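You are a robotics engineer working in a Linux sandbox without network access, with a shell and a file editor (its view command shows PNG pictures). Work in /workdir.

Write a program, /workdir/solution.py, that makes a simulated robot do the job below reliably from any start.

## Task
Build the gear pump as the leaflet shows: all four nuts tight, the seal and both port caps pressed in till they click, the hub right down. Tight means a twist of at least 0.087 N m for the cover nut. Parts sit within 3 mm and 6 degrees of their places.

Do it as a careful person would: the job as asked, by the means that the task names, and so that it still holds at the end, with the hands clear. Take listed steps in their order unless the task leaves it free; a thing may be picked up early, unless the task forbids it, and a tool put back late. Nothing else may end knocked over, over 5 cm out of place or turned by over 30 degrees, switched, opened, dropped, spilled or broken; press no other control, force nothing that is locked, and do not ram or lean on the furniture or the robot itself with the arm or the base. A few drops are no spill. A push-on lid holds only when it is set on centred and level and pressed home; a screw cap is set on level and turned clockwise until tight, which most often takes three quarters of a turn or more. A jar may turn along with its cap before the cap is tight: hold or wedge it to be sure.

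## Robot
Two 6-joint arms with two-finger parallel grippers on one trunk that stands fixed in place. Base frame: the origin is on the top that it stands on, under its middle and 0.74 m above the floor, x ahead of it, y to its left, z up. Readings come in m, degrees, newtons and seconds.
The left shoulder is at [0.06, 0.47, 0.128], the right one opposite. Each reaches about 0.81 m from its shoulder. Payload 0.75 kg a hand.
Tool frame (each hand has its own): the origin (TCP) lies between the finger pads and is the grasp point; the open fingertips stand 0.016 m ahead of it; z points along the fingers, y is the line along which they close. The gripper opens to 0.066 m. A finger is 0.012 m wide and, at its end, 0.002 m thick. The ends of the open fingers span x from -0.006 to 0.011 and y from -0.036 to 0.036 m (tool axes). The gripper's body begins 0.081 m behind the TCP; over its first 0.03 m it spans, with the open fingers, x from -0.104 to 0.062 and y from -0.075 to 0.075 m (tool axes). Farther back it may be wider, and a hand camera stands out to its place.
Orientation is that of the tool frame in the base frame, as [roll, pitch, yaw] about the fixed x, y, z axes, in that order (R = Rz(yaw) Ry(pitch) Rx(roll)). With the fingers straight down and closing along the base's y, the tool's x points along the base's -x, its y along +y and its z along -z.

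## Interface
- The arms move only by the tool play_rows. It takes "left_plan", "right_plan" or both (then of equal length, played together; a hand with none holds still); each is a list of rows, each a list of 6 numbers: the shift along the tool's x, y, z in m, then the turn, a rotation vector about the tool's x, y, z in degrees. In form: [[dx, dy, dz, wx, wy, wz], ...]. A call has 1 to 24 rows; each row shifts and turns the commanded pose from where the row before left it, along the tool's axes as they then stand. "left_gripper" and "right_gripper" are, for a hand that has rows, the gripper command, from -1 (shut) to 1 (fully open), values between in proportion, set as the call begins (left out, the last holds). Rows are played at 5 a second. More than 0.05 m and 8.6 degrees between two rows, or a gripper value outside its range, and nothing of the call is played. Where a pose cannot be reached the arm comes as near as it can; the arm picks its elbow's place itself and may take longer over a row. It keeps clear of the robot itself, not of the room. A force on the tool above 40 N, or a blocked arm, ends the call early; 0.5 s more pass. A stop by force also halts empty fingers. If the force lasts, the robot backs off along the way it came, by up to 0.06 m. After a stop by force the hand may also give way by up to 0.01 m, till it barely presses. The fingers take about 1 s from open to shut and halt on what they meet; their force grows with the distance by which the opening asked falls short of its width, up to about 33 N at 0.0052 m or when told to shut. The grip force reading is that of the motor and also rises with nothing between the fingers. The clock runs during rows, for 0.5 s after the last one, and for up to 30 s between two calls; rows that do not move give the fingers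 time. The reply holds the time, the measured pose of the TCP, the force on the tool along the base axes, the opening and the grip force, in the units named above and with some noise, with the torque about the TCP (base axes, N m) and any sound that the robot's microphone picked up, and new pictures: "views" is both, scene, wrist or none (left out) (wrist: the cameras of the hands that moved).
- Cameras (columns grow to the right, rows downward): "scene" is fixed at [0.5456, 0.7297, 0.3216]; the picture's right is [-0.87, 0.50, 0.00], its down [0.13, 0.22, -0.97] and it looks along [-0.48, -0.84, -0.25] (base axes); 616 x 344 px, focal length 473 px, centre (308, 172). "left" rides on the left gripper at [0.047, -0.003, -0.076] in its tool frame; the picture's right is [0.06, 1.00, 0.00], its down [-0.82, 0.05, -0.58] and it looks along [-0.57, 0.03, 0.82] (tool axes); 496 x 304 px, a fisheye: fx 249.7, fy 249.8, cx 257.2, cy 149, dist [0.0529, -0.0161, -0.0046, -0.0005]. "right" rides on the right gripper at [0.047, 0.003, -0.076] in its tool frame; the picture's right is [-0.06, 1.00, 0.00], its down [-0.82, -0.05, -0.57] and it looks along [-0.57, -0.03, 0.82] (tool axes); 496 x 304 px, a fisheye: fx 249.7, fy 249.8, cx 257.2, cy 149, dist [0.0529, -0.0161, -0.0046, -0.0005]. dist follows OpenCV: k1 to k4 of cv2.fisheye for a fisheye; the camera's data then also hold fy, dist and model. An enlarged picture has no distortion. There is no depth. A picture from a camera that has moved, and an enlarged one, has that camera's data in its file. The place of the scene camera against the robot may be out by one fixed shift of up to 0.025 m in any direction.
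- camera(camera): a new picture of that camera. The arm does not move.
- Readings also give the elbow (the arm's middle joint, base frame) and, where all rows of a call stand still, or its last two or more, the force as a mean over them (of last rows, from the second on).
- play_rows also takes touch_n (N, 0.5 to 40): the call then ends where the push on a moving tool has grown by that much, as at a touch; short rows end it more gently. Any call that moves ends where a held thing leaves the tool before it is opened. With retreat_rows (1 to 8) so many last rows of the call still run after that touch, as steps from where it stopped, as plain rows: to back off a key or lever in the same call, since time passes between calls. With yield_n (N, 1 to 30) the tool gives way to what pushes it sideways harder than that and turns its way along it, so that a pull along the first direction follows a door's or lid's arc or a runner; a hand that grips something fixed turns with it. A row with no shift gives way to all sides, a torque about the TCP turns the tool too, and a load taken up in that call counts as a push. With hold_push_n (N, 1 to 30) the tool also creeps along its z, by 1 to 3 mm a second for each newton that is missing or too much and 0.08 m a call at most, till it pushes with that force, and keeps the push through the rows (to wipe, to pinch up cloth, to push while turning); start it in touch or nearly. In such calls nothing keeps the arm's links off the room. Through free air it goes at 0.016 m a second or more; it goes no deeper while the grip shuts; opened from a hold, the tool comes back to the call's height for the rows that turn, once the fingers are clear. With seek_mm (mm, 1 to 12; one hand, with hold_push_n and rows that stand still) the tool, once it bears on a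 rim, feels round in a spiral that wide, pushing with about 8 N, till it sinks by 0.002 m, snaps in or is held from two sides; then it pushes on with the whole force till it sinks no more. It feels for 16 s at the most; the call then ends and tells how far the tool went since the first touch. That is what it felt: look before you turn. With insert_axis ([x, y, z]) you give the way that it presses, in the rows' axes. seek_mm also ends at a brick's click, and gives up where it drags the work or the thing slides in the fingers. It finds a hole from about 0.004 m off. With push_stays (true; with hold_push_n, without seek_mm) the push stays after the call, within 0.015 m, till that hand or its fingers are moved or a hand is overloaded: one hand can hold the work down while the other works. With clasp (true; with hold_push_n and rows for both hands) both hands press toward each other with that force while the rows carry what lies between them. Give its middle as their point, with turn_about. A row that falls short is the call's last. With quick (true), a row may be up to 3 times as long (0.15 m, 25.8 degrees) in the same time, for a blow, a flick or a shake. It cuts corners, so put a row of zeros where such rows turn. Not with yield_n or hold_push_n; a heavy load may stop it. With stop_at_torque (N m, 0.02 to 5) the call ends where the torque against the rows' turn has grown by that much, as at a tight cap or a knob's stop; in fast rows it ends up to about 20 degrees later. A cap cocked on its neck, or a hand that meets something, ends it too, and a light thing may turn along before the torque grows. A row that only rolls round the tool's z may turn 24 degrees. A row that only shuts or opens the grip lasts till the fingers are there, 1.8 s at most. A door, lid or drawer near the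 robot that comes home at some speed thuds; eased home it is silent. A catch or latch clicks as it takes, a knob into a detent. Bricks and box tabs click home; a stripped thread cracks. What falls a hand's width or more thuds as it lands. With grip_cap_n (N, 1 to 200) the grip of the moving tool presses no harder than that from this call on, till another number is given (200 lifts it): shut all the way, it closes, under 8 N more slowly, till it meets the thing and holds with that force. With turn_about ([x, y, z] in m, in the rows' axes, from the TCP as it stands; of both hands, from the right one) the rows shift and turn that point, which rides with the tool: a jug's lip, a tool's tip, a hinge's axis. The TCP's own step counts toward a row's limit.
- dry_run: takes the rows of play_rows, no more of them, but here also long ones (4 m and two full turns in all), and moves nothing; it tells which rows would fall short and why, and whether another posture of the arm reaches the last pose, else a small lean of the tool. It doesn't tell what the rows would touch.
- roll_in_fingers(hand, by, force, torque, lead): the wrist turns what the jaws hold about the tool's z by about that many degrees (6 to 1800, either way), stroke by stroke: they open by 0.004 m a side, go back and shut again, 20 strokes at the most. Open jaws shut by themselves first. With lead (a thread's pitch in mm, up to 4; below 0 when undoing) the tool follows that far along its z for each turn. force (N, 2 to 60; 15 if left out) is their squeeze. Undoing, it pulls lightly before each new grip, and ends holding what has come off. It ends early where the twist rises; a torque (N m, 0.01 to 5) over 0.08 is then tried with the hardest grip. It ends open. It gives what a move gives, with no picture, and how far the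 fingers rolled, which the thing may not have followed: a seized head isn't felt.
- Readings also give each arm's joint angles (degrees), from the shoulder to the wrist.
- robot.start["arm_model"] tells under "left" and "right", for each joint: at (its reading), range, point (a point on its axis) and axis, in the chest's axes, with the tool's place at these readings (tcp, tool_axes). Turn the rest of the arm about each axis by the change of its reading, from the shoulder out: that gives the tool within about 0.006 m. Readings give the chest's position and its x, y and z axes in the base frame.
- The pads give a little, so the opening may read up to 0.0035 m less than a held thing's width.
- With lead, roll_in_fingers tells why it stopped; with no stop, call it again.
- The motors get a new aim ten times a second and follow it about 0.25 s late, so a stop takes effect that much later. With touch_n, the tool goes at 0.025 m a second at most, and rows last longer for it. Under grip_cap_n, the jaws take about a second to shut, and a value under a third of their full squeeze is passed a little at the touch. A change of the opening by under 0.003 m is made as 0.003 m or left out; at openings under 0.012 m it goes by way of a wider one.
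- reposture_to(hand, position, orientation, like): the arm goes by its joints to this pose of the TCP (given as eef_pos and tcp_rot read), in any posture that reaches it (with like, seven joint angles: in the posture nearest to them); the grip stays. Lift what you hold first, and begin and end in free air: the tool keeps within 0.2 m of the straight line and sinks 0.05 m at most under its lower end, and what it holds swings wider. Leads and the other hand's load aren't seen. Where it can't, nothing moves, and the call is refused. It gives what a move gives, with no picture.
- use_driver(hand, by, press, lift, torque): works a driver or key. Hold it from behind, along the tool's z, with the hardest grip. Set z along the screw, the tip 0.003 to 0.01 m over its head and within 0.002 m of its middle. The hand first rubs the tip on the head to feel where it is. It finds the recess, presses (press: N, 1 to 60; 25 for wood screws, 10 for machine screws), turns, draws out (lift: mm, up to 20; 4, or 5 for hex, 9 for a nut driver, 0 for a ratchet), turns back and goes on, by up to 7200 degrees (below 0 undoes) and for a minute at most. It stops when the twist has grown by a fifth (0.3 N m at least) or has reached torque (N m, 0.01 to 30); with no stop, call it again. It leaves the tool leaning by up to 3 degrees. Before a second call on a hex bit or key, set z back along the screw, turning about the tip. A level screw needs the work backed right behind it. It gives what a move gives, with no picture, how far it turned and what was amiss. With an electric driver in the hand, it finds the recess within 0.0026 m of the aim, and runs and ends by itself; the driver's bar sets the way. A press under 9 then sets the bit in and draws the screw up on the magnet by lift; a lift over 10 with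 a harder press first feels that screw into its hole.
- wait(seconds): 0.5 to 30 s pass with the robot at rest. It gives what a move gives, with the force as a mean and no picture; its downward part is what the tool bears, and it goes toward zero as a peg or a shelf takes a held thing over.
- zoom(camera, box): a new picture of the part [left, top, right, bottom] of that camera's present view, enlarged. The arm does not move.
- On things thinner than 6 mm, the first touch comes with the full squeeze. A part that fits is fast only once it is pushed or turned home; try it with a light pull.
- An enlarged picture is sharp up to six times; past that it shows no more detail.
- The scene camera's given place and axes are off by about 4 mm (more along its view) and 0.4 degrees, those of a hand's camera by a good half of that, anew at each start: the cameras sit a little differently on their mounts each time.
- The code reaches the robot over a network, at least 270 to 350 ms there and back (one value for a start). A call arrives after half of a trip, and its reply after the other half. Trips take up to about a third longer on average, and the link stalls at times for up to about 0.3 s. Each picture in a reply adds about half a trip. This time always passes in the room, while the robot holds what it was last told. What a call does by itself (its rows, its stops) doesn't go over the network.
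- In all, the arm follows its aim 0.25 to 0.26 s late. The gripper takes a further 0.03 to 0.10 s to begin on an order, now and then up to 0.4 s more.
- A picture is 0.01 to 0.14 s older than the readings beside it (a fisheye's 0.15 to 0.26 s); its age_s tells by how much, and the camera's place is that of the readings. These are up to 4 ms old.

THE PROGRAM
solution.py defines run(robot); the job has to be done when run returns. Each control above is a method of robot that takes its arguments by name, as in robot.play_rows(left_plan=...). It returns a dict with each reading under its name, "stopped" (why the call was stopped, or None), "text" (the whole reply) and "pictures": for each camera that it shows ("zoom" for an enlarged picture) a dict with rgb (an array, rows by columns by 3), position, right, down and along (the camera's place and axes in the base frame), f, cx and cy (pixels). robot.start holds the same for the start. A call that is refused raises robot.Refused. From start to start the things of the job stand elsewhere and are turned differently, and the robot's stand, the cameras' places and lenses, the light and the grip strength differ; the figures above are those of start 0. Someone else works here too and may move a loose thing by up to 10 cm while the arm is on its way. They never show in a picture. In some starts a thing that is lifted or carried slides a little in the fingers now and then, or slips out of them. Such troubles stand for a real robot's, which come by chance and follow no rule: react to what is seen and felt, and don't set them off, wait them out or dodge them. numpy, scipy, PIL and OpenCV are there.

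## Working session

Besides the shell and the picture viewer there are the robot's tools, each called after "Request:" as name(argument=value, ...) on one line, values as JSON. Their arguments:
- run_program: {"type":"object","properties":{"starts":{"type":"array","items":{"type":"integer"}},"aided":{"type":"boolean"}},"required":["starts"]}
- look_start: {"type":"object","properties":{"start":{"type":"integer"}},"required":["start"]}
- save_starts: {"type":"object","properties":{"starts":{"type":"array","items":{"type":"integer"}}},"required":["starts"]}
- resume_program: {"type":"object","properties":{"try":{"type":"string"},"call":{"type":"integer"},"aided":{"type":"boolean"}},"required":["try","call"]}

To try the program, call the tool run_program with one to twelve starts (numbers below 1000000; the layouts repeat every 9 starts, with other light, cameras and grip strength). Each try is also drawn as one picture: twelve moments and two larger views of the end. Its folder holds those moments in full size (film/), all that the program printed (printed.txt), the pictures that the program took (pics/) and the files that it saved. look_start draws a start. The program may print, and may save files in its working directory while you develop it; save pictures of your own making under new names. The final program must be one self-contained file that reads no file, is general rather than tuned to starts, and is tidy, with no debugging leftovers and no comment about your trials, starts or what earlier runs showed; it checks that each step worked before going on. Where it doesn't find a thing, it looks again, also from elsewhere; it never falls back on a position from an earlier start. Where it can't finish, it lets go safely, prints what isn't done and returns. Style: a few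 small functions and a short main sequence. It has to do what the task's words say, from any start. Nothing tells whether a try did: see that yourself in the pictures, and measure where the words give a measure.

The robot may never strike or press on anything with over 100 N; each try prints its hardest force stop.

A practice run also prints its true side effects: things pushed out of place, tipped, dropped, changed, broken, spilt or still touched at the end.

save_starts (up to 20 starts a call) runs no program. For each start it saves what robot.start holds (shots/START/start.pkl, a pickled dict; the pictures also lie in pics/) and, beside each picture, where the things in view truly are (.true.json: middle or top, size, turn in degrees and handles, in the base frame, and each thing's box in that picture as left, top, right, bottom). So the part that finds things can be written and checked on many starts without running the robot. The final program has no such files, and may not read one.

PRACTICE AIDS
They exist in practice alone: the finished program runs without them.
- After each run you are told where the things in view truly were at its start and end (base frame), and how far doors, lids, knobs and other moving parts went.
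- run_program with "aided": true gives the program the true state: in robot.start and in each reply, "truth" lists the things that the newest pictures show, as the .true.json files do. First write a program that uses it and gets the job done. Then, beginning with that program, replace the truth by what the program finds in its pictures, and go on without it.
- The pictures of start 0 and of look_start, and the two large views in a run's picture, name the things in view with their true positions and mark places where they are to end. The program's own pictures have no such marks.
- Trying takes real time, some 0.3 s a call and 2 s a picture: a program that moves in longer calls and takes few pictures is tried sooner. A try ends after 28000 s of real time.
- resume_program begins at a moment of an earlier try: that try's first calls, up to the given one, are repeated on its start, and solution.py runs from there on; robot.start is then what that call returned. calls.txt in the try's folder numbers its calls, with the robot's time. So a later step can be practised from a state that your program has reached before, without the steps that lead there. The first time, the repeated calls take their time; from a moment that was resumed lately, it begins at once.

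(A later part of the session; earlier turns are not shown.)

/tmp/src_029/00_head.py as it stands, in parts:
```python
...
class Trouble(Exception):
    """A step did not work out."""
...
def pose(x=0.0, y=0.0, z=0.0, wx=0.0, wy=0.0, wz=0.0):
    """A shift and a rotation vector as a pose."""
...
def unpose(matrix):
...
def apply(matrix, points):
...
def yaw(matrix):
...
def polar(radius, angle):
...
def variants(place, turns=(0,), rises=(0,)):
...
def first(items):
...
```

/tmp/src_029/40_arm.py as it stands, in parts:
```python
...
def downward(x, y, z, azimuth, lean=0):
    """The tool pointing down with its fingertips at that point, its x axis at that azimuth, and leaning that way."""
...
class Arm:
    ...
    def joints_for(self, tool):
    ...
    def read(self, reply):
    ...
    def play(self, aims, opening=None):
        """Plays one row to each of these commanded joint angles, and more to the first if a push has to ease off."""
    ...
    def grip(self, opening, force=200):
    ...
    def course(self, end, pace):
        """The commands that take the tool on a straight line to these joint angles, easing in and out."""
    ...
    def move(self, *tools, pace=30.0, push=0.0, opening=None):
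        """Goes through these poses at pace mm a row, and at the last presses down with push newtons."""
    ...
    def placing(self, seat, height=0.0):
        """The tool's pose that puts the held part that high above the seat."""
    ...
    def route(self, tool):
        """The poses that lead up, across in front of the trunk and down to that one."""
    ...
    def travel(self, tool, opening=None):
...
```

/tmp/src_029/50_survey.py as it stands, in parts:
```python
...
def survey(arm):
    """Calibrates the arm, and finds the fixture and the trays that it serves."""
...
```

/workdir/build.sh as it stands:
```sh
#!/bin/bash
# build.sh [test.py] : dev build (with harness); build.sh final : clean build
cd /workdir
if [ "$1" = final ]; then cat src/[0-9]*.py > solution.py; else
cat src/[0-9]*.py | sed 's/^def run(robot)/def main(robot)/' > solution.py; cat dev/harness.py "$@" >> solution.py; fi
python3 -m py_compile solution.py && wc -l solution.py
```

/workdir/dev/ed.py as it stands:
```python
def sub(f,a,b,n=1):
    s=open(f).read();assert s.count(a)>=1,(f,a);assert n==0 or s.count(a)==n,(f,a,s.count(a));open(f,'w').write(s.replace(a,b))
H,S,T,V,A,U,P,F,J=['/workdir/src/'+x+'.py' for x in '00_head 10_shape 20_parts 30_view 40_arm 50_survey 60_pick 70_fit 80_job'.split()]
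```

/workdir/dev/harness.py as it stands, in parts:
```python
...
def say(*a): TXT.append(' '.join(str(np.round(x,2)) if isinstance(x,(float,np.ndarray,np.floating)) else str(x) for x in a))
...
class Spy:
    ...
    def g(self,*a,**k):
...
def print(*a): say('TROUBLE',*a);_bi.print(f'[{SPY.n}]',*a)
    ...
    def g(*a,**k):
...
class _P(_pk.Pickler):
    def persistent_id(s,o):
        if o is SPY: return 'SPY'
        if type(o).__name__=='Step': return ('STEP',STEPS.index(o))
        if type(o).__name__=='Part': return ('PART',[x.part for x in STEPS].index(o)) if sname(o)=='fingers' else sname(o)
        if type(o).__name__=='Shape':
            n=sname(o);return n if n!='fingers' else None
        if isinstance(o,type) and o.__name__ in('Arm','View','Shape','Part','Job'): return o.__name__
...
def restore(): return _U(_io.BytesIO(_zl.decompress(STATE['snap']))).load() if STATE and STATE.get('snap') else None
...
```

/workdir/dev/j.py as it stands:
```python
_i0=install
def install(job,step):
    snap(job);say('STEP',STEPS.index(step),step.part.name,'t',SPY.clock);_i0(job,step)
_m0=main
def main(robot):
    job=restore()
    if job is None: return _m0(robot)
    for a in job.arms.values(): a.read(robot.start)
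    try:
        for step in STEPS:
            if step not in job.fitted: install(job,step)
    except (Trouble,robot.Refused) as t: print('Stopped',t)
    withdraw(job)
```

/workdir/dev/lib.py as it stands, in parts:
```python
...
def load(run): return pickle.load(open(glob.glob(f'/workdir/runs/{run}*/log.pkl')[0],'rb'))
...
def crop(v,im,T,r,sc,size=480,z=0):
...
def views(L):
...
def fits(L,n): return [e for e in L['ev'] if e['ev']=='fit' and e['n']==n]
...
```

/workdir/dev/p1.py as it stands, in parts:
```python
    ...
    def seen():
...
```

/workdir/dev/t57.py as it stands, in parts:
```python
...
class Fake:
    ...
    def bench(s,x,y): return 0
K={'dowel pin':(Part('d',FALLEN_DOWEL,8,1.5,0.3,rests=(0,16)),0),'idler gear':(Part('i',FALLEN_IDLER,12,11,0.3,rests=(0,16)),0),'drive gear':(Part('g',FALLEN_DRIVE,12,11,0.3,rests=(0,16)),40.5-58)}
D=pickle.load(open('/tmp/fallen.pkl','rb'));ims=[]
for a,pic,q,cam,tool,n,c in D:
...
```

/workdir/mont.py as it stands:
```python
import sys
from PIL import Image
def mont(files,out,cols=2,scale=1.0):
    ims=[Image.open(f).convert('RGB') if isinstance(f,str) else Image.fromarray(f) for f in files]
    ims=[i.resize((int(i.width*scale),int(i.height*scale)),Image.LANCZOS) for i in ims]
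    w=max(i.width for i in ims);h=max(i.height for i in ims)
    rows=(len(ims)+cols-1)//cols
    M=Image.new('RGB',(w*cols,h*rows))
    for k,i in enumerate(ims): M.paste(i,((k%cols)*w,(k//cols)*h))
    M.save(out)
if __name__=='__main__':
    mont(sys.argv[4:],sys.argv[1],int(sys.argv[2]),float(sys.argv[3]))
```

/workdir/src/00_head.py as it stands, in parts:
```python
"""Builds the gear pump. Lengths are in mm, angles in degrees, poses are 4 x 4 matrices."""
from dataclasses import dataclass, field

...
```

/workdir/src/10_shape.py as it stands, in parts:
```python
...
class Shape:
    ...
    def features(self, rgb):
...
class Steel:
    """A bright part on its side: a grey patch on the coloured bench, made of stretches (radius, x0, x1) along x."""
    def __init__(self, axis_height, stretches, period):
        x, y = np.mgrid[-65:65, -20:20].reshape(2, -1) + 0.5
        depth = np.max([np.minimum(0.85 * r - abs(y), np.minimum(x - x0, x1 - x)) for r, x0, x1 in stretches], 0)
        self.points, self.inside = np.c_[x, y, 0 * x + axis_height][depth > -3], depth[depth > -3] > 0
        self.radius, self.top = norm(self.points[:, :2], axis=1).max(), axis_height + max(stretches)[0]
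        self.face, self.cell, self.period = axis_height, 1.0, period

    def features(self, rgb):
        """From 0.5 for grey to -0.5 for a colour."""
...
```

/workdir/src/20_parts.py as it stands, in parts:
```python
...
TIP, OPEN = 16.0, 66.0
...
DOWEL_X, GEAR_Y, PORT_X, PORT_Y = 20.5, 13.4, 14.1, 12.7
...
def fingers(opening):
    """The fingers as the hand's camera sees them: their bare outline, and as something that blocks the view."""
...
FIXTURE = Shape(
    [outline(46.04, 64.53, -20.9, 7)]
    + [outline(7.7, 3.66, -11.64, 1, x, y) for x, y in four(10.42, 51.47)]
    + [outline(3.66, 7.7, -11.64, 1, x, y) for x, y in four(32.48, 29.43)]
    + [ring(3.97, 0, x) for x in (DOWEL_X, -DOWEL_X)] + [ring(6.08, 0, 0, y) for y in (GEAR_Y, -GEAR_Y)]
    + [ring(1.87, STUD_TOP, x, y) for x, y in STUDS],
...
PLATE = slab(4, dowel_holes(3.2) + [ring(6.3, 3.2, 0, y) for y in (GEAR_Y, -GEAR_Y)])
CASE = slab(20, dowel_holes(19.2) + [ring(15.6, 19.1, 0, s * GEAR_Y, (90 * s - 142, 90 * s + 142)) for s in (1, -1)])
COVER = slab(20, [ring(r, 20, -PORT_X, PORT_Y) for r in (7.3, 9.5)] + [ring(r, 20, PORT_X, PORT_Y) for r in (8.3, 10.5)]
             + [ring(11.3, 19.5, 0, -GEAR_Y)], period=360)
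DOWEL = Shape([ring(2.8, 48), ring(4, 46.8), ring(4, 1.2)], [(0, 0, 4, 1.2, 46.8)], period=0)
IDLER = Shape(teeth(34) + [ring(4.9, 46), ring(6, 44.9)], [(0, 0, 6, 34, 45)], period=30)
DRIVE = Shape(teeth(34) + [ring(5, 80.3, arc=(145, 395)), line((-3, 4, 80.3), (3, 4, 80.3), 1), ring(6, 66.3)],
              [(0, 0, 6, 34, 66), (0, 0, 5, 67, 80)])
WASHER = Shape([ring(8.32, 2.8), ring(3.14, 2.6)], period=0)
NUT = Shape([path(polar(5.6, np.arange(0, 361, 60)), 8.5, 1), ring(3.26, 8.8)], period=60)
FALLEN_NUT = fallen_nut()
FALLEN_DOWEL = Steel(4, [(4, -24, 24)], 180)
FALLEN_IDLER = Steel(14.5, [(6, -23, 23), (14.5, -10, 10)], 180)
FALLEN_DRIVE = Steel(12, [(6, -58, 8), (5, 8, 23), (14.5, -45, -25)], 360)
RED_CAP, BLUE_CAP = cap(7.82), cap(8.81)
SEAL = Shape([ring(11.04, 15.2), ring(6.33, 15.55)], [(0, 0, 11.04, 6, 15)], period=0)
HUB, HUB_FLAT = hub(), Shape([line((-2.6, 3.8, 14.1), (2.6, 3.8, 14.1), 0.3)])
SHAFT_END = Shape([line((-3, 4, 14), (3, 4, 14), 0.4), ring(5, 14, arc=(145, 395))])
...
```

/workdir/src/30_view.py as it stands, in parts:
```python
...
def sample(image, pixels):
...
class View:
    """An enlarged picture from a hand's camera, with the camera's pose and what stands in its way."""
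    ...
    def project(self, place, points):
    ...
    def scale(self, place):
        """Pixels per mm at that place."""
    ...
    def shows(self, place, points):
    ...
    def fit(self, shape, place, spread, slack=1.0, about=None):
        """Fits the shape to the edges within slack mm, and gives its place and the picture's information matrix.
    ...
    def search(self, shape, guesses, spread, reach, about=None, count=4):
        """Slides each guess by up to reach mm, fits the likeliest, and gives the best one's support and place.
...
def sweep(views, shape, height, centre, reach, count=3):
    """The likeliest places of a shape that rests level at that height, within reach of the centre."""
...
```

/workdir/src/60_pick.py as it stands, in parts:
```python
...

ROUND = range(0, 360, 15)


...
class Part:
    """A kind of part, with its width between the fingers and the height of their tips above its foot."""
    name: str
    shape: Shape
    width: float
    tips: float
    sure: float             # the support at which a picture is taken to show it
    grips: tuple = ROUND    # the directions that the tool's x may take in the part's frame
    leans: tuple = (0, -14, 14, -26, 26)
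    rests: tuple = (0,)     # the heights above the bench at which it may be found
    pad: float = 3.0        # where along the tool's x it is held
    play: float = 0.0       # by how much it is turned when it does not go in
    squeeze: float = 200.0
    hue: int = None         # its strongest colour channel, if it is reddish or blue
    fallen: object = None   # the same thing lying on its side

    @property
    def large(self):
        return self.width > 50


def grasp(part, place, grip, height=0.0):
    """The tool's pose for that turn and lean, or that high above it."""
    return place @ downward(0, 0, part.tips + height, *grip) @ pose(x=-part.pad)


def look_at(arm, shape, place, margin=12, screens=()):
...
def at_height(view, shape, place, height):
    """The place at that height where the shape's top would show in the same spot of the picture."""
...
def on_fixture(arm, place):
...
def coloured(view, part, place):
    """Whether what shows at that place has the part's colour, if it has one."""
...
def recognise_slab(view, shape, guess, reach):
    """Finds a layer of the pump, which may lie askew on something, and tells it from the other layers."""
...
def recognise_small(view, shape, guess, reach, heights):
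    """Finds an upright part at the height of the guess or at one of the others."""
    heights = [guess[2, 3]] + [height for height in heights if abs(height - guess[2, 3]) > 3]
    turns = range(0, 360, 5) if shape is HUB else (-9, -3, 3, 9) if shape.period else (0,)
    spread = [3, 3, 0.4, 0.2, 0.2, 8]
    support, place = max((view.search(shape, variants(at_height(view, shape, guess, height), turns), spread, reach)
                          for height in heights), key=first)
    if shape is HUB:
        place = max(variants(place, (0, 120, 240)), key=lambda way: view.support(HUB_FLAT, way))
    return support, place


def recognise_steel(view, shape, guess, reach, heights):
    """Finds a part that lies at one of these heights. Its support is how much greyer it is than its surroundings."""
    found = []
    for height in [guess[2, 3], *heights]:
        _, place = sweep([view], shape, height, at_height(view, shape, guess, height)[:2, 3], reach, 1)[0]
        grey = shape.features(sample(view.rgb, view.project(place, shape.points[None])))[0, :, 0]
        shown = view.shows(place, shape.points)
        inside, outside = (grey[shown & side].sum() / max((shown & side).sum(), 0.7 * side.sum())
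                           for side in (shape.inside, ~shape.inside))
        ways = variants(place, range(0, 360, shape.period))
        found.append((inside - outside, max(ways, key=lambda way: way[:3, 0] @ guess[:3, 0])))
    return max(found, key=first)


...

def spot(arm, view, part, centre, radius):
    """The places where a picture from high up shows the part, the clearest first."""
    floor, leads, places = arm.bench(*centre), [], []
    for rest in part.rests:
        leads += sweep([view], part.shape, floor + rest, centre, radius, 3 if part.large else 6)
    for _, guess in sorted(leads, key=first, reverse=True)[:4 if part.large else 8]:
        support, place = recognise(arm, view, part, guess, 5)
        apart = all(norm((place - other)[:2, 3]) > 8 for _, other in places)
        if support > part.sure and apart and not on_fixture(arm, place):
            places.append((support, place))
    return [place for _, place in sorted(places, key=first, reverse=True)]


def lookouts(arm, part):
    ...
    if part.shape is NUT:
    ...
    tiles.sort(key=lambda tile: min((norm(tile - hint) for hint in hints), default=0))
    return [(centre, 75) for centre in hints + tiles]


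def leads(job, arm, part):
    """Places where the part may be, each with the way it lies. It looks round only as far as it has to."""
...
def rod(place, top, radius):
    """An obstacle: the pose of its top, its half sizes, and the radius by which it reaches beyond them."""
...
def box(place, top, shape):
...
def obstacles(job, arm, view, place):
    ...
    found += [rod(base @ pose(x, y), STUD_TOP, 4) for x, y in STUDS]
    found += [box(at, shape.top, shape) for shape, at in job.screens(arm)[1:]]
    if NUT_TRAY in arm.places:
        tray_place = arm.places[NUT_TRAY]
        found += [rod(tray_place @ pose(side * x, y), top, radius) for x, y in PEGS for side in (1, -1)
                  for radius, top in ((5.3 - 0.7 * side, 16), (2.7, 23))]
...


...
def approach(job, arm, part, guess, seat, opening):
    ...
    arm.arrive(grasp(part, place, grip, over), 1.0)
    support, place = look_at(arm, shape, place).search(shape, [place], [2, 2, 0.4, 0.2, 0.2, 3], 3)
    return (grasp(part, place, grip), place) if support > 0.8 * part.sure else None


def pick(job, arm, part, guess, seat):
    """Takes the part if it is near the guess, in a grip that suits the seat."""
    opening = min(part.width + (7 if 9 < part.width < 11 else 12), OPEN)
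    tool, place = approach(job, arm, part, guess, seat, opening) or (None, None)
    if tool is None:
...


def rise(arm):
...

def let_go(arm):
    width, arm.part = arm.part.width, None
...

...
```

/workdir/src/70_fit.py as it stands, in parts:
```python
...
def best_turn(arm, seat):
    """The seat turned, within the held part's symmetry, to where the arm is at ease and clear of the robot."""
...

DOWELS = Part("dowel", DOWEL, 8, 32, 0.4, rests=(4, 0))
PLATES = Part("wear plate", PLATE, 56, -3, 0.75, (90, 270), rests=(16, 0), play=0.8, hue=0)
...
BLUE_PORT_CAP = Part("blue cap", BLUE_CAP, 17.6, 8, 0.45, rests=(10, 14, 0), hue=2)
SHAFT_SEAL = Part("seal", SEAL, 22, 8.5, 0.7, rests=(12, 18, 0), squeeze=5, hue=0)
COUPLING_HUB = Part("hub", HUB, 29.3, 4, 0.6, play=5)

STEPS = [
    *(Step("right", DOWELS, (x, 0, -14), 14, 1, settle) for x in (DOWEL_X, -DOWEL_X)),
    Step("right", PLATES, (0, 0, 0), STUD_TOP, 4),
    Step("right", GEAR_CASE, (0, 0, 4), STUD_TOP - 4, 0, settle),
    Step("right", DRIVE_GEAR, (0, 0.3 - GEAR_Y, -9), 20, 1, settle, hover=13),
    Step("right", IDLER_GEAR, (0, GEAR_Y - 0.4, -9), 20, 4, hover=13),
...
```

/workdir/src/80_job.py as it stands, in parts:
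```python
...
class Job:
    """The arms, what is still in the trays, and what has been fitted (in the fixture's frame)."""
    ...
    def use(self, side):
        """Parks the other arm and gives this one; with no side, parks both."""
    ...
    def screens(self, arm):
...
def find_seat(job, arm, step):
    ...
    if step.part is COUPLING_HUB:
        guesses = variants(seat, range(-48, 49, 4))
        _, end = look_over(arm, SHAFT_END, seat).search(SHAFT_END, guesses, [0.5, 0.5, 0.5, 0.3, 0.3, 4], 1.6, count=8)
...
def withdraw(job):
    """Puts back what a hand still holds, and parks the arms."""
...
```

View /tmp/a.png

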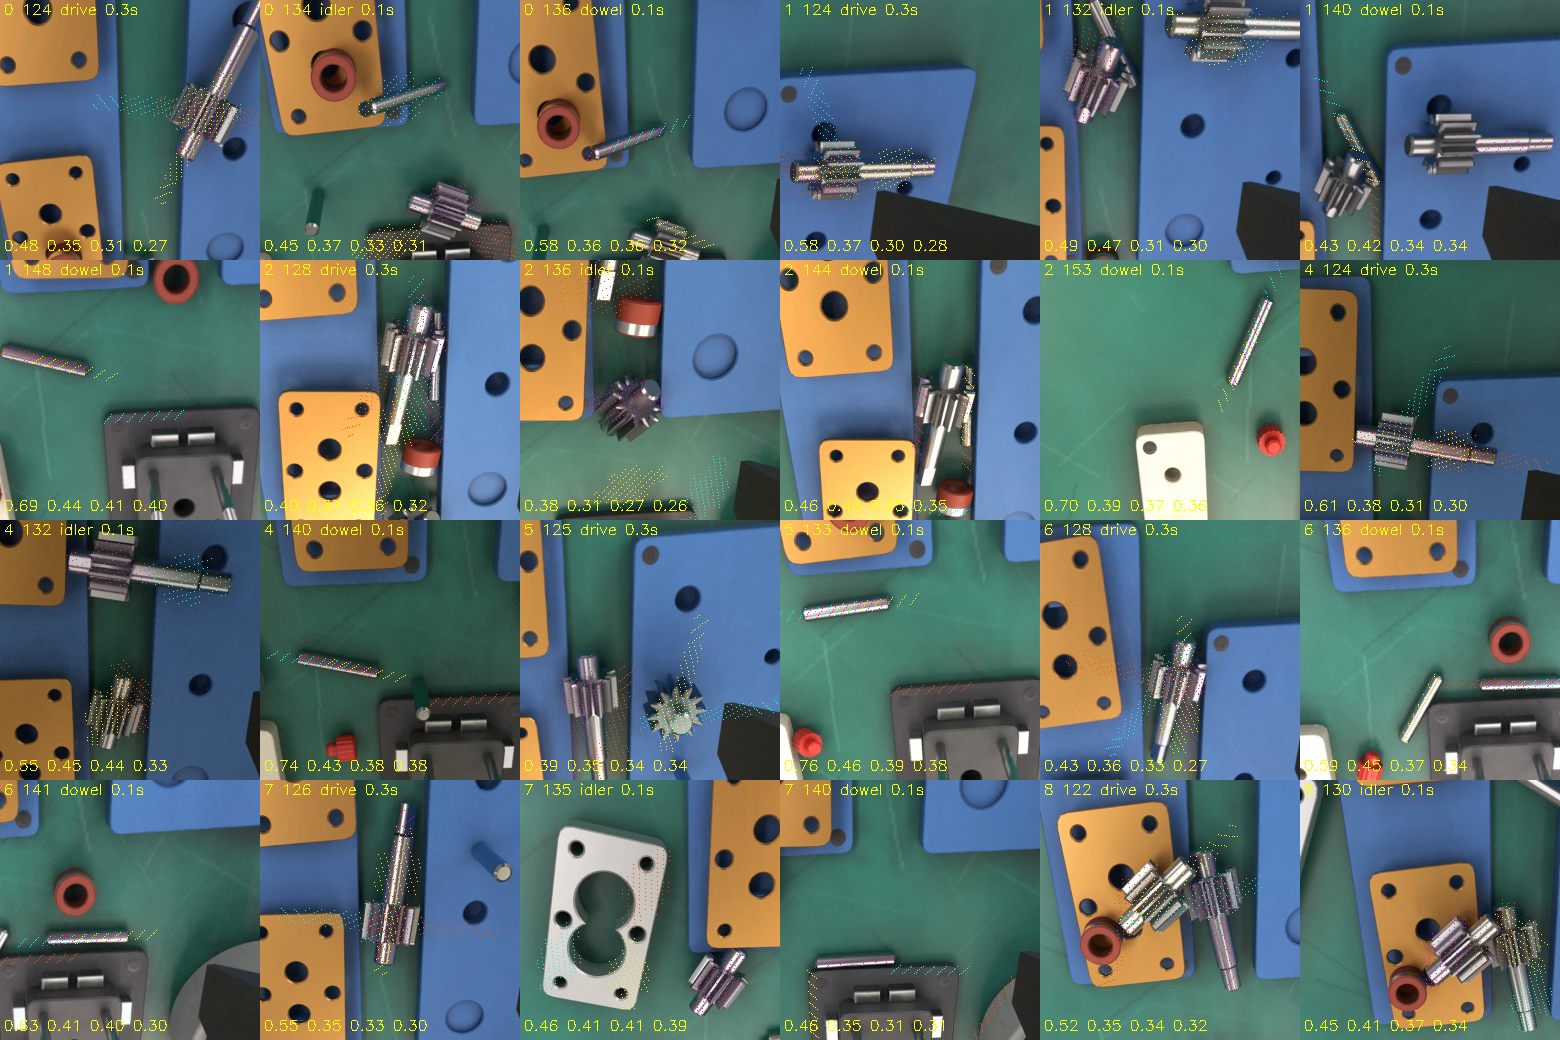

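```bash
cd /workdir/dev; cat > e1.py <<'E'
from ed import *
sub(H,"from dataclasses import dataclass, field","from dataclasses import dataclass, replace")
sub(S,'''        x, y = np.mgrid[-65:65, -20:20].reshape(2, -1) + 0.5
        depth = np.max([np.minimum(0.85 * r - abs(y), np.minimum(x - x0, x1 - x)) for r, x0, x1 in stretches], 0)
        self.points, self.inside = np.c_[x, y, 0 * x + axis_height][depth > -3], depth[depth > -3] > 0
''','''        x, y = np.mgrid[-65:65, -20:20] + 0.5
        patch = np.any([np.hypot(2.5 * (x - x.clip(x0, x1)), y) < 0.9 * r for r, x0, x1 in stretches], 0)
        near = cv2.dilate(np.uint8(patch), np.ones((7, 7))) > 0
        self.points, self.inside = np.dstack([x, y, np.full_like(x, axis_height)])[near], patch[near]
''')
sub(T,"FALLEN_DOWEL = Steel(4, [(4, -24, 24)], 180)","FALLEN_DOWEL = Steel(4, [(4, -23, 23)], 180)")
sub(T,"FALLEN_IDLER = Steel(14.5, [(6, -23, 23), (14.5, -10, 10)], 180)","FALLEN_IDLER = Steel(14.5, [(6, -22, 22), (14.5, -10, 10)], 180)")
sub(T,"FALLEN_DRIVE = Steel(12, [(6, -58, 8), (5, 8, 23), (14.5, -45, -25)], 360)","FALLEN_DRIVE = Steel(12, [(5, -22, -8), (6, -8, 57), (14.5, 25, 45)], 360)")
sub(P,'''    fallen: object = None   # the same thing lying on its side
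''','''    fallen: object = None   # the same thing lying on its side, which has:
    end: float = 0.0        # how far from its middle it is held
    upright: tuple = ()     # the tool's lean and the height of its middle when it is set on its end
''')
sub(P,'''    return place @ downward(0, 0, part.tips + height, *grip) @ pose(x=-part.pad)''',
'''    return place @ downward(*polar(-part.end, grip[0]), part.tips + height, *grip) @ pose(x=-part.pad)''')
a=open(P).read();i=a.index('def recognise_steel');j=a.index('def spot(')
a=a[:i]+'''def recognise_steel(view, shape, guess, reach):
    """Finds a part that lies at the height of the guess. Its support is how much greyer it is than its surroundings."""
    _, place = sweep([view], shape, guess[2, 3], guess[:2, 3], reach, 1)[0]
    grey = shape.features(sample(view.rgb, view.project(place, shape.points[None])))[0, :, 0]
    shown = view.shows(place, shape.points)
    inside, outside = (grey[shown & side].sum() / max((shown & side).sum(), 0.7 * side.sum())
                       for side in (shape.inside, ~shape.inside))
    return inside - outside, max(variants(place, range(0, 360, shape.period)), key=lambda way: way[:3, 0] @ guess[:3, 0])


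def recognise(arm, view, part, guess, reach):
    """The support for the part within reach of the guess, and its place."""
    if isinstance(part.shape, Steel):
        return recognise_steel(view, part.shape, guess, reach)
    if part.large:
        support, place = recognise_slab(view, part.shape, guess, reach)
    else:
        heights = [] if on_fixture(arm, guess) else np.add(part.rests, arm.bench(*guess[:2, 3]))
        support, place = recognise_small(view, part.shape, guess, reach, heights)
    return support * coloured(view, part, place), place


'''+a[j:]
open(P,'w').write(a)
E
python3 e1.py; cat > t60.py <<'E'
from lib import *
K={'dowel pin':(FALLEN_DOWEL,0),'idler gear':(FALLEN_IDLER,0),'drive gear':(FALLEN_DRIVE,17.5)}
D=pickle.load(open('/tmp/fallen.pkl','rb'));ims=[]
for a,pic,q,cam,tool,n,c in D:
    if tool[2,3]>200: continue
    v=View(pic,q,fingers(66)[1],[]);v.camera,v.tool=cam,tool;S,mid=K[c['name']];C=np.array(c['centre'])*1000
    R=[recognise_steel(v,S,pose(*C[:2],h),25) for h in (0,16)];s,p=R[int(C[2]-S.face>8)]
    im=crop(v,v.rgb,p@pose(mid),50,1,190,S.face);c0=v.project(p@pose(mid),np.array([0,0,S.face]));k=95/(50*v.scale(p@pose(mid)))
    x,y=S.points[:,0],S.points[:,1];I={(a,b) for a,b in S.points[S.inside,:2]}
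    E=np.array([(a,b,S.face) for a,b in I if any((a+i,b+j) not in I for i,j in((1,0),(-1,0),(0,1),(0,-1)))])
    for u in (v.project(p,E)-c0-.5)*k+95: cv2.circle(im,(int(u[0]),int(u[1])),0,(255,0,255),-1)
    cv2.putText(im,f"{a} {n} {R[0][0]:.2f} {R[1][0]:.2f} z{C[2]:.0f}",(3,14),0,.45,(255,255,0),1);ims.append(im)
print(len(ims));mont(ims[:40],'/tmp/a.png',8)
E
python3 t60.py
```

```text
38
```

View /tmp/a.png

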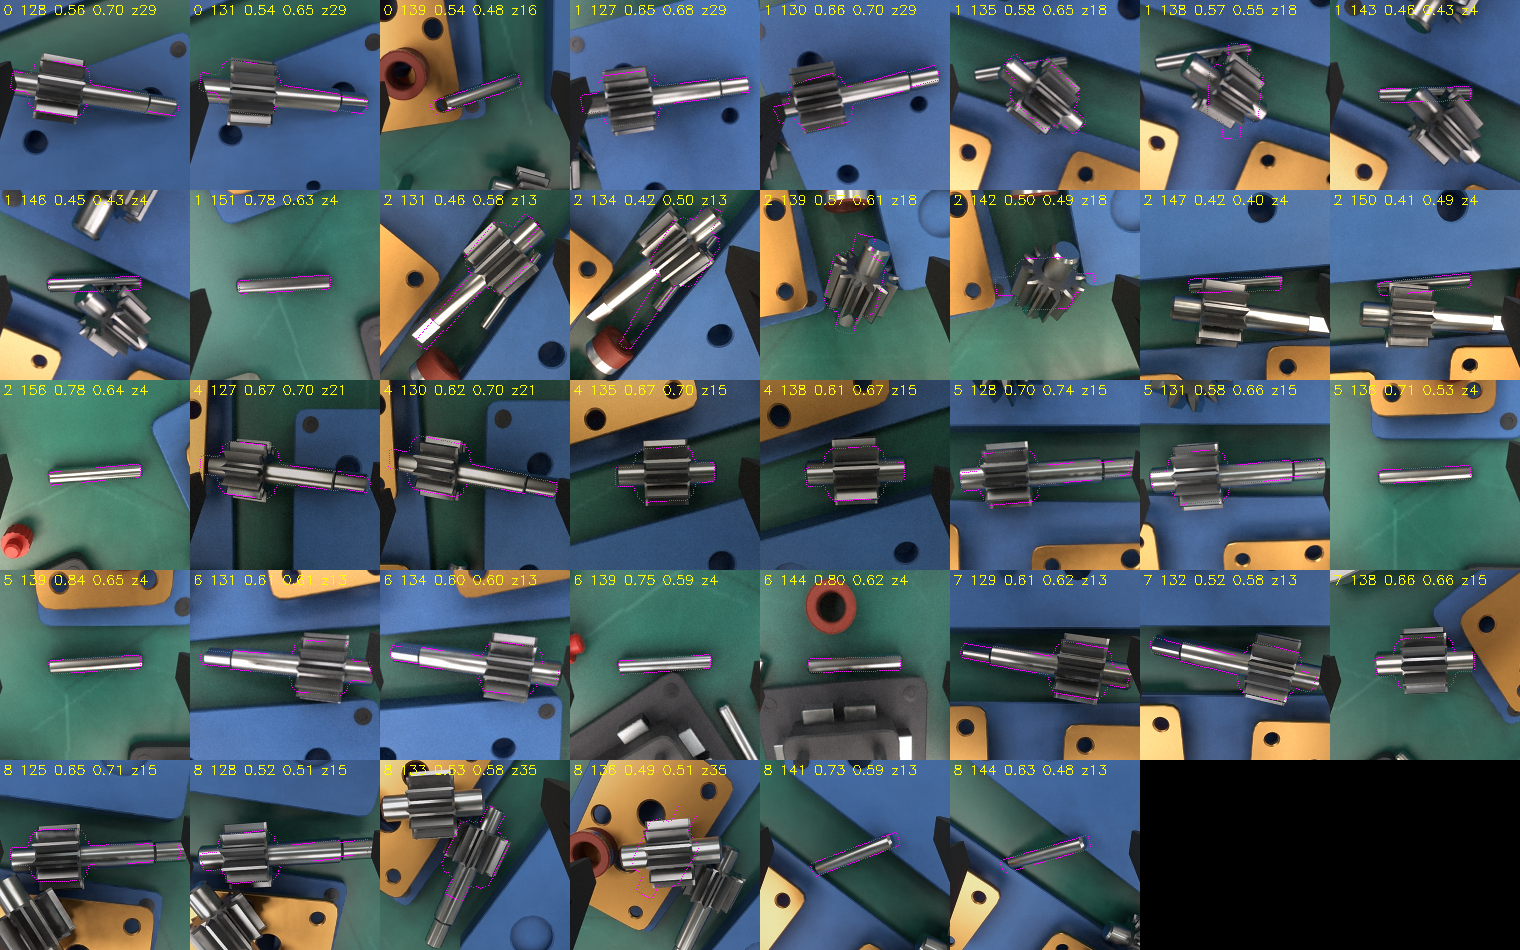

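```bash
cd /workdir/dev; cat > e2.py <<'E'
from ed import *
sub(P,"apart = all(norm((place - other)[:2, 3]) > 8 for _, other in places)","apart = all(norm((place - other)[:3, 3]) > 8 for _, other in places)")
sub(P,'''    support, place = look_at(arm, shape, place).search(shape, [place], [2, 2, 0.4, 0.2, 0.2, 3], 3)
''','''    view = look_at(arm, shape, place)
    support, place = (recognise_steel(view, shape, place, 3) if isinstance(shape, Steel)
                      else view.search(shape, [place], [2, 2, 0.4, 0.2, 0.2, 3], 3))
''')
sub(P,'''    found += [box(at, shape.top, shape) for shape, at in job.screens(arm)[1:]]
''','''    found += [box(at, shape.top, shape) for shape, at in job.screens(arm)[1:]]
    found += [rod(arm.places[holder] @ slot, shape.top, 6) for shape, slots in job.slots.items()
              for holder, slot in slots if holder is GEAR_TRAY and holder in arm.places]
''')
a=open(P).read();i=a.index('def let_go')
a=a[:i]+'''def let_go(arm, room=8):
    width, arm.part = arm.part.width, None
    arm.grip(min(width + room, OPEN))


def put_down(arm, tool):
    """Lowers what the hand holds to that pose, where it rests on the bench, and leaves it there."""
    arm.travel(pose(z=25) @ tool)
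    arm.move(tool, pace=2)
    let_go(arm, 20)
    rise(arm)


def stand_up(job, arm):
    """Turns a fallen part up on its end, on the free bench by the fixture. That takes a grip that leans far back."""
    x, y, _ = apply(arm.places[FIXTURE], (52, 97 * arm.sign, 0))
    part, free = arm.part, pose(x, y, arm.bench(x, y), wz=-20 * arm.sign)
    if part.leans != BACKWARD:
        put_down(arm, arm.placing(free @ pose(part.end, 0, 3, wy=-8)))
        if not pick(job, arm, replace(part, grips=(0,), leans=BACKWARD), free @ pose(part.end), free):
            return free
    lean, height = part.upright
    tool = downward(x, y, 0, 0, lean)
    put_down(arm, pose(*free[:3, 3] + (0, 0, height) - apply(tool @ arm.held, (0, 0, part.shape.axis))) @ tool)
    return free


def fetch(job, arm, part, seat):
    """Finds and takes the part, unless the hand has it. One that lies on its side is stood up first."""
    for _ in range(5):
        if not arm.part and not any(pick(job, arm, kind, guess, seat) for kind, guess in leads(job, arm, part)):
            break
        if arm.part is part:
            return
        arm.last_seen = stand_up(job, arm)
    raise Trouble(f"no {part.name} could be found and taken")


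'''
open(P,'w').write(a)
sub(P,"ROUND = range(0, 360, 15)\n","ROUND, BACKWARD = range(0, 360, 15), (-28,)\n")
E
python3 e2.py; grep -n "face" ../src/*.py | head -20
```

```text
../src/10_shape.py:46:        self.face = levels[(abs(levels[:, None] - levels) < 1.6).dot(norm(self.edges[:, :2], axis=1) ** 2).argmax()]
../src/10_shape.py:53:        """The points of the largest flat face, turned that far, and the features to be expected there."""
../src/10_shape.py:54:        rows = self.edges[abs(self.edges[:, 2] - self.face) < 1.6]
../src/10_shape.py:90:        self.face, self.cell, self.period = axis_height, 1.0, period
../src/20_parts.py:32:    """The two upper faces of a nut that lies on its side, with its axis along x."""
../src/30_view.py:125:    grid = np.dstack([*np.meshgrid(ticks + centre[0], ticks + centre[1]), np.full((len(ticks),) * 2, height + shape.face)])
```

```bash
cd /workdir/dev; cat > e3.py <<'E'
from ed import *
sub(P,"(0, 0, part.shape.axis)","(0, 0, part.tips + 3)")
sub(P,"    opening = min(part.width + (7 if 9 < part.width < 11 else 12), OPEN)\n","    opening = OPEN if part.large else part.width + (12 if part.grips is ROUND else 7)\n")
sub(P,"return [(centre, 75) for centre in hints + tiles]","return [(centre, 72 + part.shape.top / 3) for centre in hints + tiles]")
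a=open(F).read();i=a.index('DOWELS = Part');j=a.index('STEPS = [')
a=a[:i]+'''LYING = dict(sure=0.5, grips=(0, 180), leans=(-8, -20), rests=(0, 16))
LYING_DOWEL = Part("dowel", FALLEN_DOWEL, 8, 1.5, end=17, upright=(62, 22.5), **LYING)
LYING_DRIVE = Part("drive gear", FALLEN_DRIVE, 12, 6, upright=(74, 55.5), **LYING)
LYING_IDLER = Part("idler gear", FALLEN_IDLER, 12, 11, end=19, upright=(62, 21.5), **LYING)
LYING_NUT = Part("nut", FALLEN_NUT, 10.4, 2.5, 0.7, (0, 180), BACKWARD, (8, 0), upright=(38, 6.7))

DOWELS = Part("dowel", DOWEL, 8, 32, 0.4, rests=(4, 0, 16), fallen=LYING_DOWEL)
PLATES = Part("wear plate", PLATE, 56, -3, 0.75, (90, 270), rests=(16, 0), play=0.8, hue=0)
GEAR_CASE = Part("gear case", CASE, 56, 4, 0.75, (90, 270), play=0.8)
DRIVE_GEAR = Part("drive gear", DRIVE, 12, 48, 0.5, rests=(4, 0, 16), fallen=LYING_DRIVE)
IDLER_GEAR = Part("idler gear", IDLER, 12, 36, 0.5, rests=(4, 0, 16), play=4, fallen=LYING_IDLER)
FRONT_COVER = Part("front cover", COVER, 56, 4, 0.75, (90, 270), play=0.8)
WASHERS = Part("washer", WASHER, 16.7, -2.5, 0.7, rests=(16, 8, 0))
NUTS = Part("nut", NUT, 10, 1.5, 0.8, range(30, 360, 60), (0,), (8, 16.5, 0), pad=0, fallen=LYING_NUT)
RED_PORT_CAP = Part("red cap", RED_CAP, 15.6, 8, 0.45, rests=(10, 14, 0), hue=0)
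BLUE_PORT_CAP = Part("blue cap", BLUE_CAP, 17.6, 8, 0.45, rests=(10, 14, 0), hue=2)
SHAFT_SEAL = Part("seal", SEAL, 22, 8.5, 0.7, rests=(12, 17, 0), squeeze=5, hue=0)
COUPLING_HUB = Part("hub", HUB, 29.3, 4, 0.6, play=5)

'''+a[j:]
open(F,'w').write(a)
sub(J,"variants(seat, range(-48, 49, 4))","variants(seat, range(0, 360, 4))")
sub('/workdir/dev/harness.py',"        if type(o).__name__=='Shape':","        if type(o).__name__ in('Shape','Steel'):")
E
python3 e3.py; ls t5*.py; grep -l SHAFT_END *.py; grep -n "FALLEN_NUTS" *.py | head
```

```text
t5.py
t50.py
t51.py
t52.py
t53.py
t54.py
t55.py
t56.py
t57.py
t58.py
t59.py
last_good.py:1086:FALLEN_NUTS = Part("nut", FALLEN_NUT, 10.4, 2.5, 0.7, (0, 180), (-27,), (8, 0))
last_good.py:1087:NUTS = Part("nut", NUT, 10, 1.5, 0.8, range(30, 360, 60), (0,), (8, 16.5, 0), pad=0, fallen=FALLEN_NUTS)
t30.py:21:        for kind in NUTS,FALLEN_NUTS:
t30.py:27:        for kind in NUTS,FALLEN_NUTS:
```

```bash
cd /workdir/dev; cat > t61.py <<'E'
from lib import *
for d in sorted(glob.glob('/workdir/runs/029_*')):
    L=load(d.split('/')[-1]);V=views(L);out=[];seen=set()
    for e in L['ev']:
        if e['ev']=='fit' and e['shape'] in('DOWEL','DRIVE','IDLER','SEAL') and e['guess'][1,3]<-100 and e['n'] not in seen and V[e['n']].opening>60 and V[e['n']].tool[2,3]<150:
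            seen.add(e['n']);S=globals()[e['shape']];g=e['guess'];up=5 if S is SEAL else 12
            s=[recognise_small(V[e['n']],S,at_height(V[e['n']],S,g,g[2,3]+h),10,[])[0] for h in (0,-4,up)]
            out.append(f"{e['shape'][:2]} "+' '.join(f'{x:.2f}' for x in s)+('!' if s[0]<max(s) else ''))
    print(d[-3:],' | '.join(out))
    ns=[e['n'] for e in L['ev'] if e['ev']=='fit' and e['shape']=='SEAL' and e['guess'][1,3]>-50]
    if ns:
        v=V[ns[-1]];base=v.screens[0][1];v.screens=[];seat=base@pose(0,-GEAR_Y,57.3)
        r=[v.search(SHAFT_END,variants(seat,R),[0.5,0.5,0.5,0.3,0.3,4],1.6,count=8) for R in (range(-48,49,4),range(0,360,4),range(60,300,4))]
        print('    flat',[(round(s,2),round(yaw(p))) for s,p in r])
E
python3 t61.py
```

```text
300 DO 0.77 0.79 0.46! | DO 0.80 0.80 0.48! | DR 0.86 0.83 0.53 | ID 0.77 0.71 0.33 | SE 0.98 0.96 0.79
    flat [(0.77, 0), (0.77, 0), (0.62, 113)]
301 DO 0.74 0.74 0.50 | DO 0.77 0.79 0.54! | DR 0.76 0.77 0.48! | ID 0.71 0.69 0.39 | ID 0.67 0.65 0.39 | SE 0.97 0.80 0.96
    flat [(0.82, -2), (0.82, -2), (0.66, -96)]
302 DO 0.78 0.80 0.51! | DO 0.78 0.77 0.52 | DR 0.77 0.78 0.51! | ID 0.75 0.71 0.37 | SE 0.98 0.87 0.81
    flat [(0.8, 2), (0.8, 2), (0.7, 89)]
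303 DO 0.84 0.83 0.59 | DO 0.85 0.82 0.58 | DR 0.81 0.79 0.55 | ID 0.78 0.73 0.47 | SE 0.98 0.81 0.97
    flat [(0.81, 1), (0.81, 1), (0.71, 84)]
304 DO 0.75 0.70 0.47 | DO 0.78 0.71 0.49 | DR 0.82 0.80 0.56 | ID 0.76 0.68 0.40 | SE 0.97 0.79 0.97
    flat [(0.83, -3), (0.83, -3), (0.59, -95)]
305 DO 0.76 0.76 0.55! | DO 0.77 0.79 0.56! | DR 0.82 0.82 0.54 | ID 0.75 0.73 0.30 | SE 0.98 0.97 0.80
    flat [(0.89, -2), (0.89, -2), (0.68, 176)]
306 DO 0.75 0.75 0.50! | DO 0.74 0.77 0.56! | DR 0.79 0.80 0.55! | ID 0.74 0.73 0.28
307 DO 0.81 0.81 0.48! | DO 0.83 0.80 0.53 | DR 0.84 0.82 0.56 | ID 0.76 0.67 0.41 | SE 0.98 0.78 0.87
    flat [(0.81, -1), (0.81, -1), (0.67, 83)]
308 DO 0.83 0.83 0.55 | DO 0.81 0.81 0.54 | DR 0.81 0.81 0.51 | ID 0.75 0.74 0.39 | SE 0.98 0.97 0.77
    flat [(0.78, 2), (0.78, 2), (0.67, 86)]
309 DO 0.74 0.74 0.48 | DO 0.77 0.75 0.50 | DR 0.76 0.77 0.49! | ID 0.73 0.70 0.36 | SE 0.98 0.84 0.87
    flat [(0.86, 13), (0.86, 13), (0.65, -99)]
310 DO 0.73 0.71 0.48 | DO 0.76 0.72 0.48 | DR 0.78 0.76 0.48 | ID 0.67 0.61 0.29 | SE 0.97 0.62 0.95
    flat [(0.72, -1), (0.72, -1), (0.58, 170)]
311 DO 0.80 0.80 0.51! | DO 0.80 0.79 0.54 | DR 0.79 0.76 0.51 | ID 0.76 0.73 0.30 | SE 0.98 0.97 0.86
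    flat [(0.78, 13), (0.78, 13), (0.69, 88)]
```

```bash
cd /workdir/dev; cat > e4.py <<'E'
from ed import *
sub(F,"rests=(12, 17, 0)","rests=(12, 18, 0)")
sub(P,'''    support, place = max((view.search(shape, variants(at_height(view, shape, guess, height), turns), spread, reach)
                          for height in heights), key=first)
''','''    fits = [view.search(shape, variants(at_height(view, shape, guess, height), turns), spread, reach) for height in heights]
    support, place = max(fits, key=lambda fit: fit[0] + 0.03 * (fit is fits[0]))
''')
E
python3 e4.py; cat > k2.py <<'E'
_in0=insert;DROPPED=set()
def insert(arm,step,seat):
    if step not in DROPPED:
        DROPPED.add(step);rng=np.random.default_rng(int(abs(arm.q[0])*1e6))
        tool=pose(x=rng.uniform(0,120),y=-60)@arm.placing(best_turn(arm,seat),80)
        aims=[a for t in arm.route(tool) for a in arm.course(arm.joints_for(t),30)]
        k=int(rng.integers(4,len(aims)-2));arm.play(aims[:k]);say('DROP at',arm.tool[:3,3]);arm.play(aims[k:k+3],40);arm.grip(0)
    _in0(arm,step,seat)
_su0=stand_up
def stand_up(job,arm):
    say('STAND',arm.part.name,np.round(unpose(arm.held),1));r=_su0(job,arm)
    T=arm.robot.camera(camera='right').get('truth',[])
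    for x in T:
        if 'centre' in x and any(n in x['name'] for n in('dowel','idler','drive')): say('TRUE',x['name'],x['centre'],x['tilt'])
    return r
def main(robot):
    job=restore()
    if job is None: job=Job(robot);survey(job.use('right'))
    else:
        for a in job.arms.values(): a.read(robot.start)
    for i in 0,4,5:
        try:
            if STEPS[i] not in job.fitted: install(job,STEPS[i])
        except Trouble as t:
            print('FAILED',t);job.busy.part=None;job.fitted[STEPS[i]]=pose(*STEPS[i].seat)
    withdraw(job)
E
cd ..; ./build.sh dev/j.py dev/k2.py
```

```text
1459 solution.py
```

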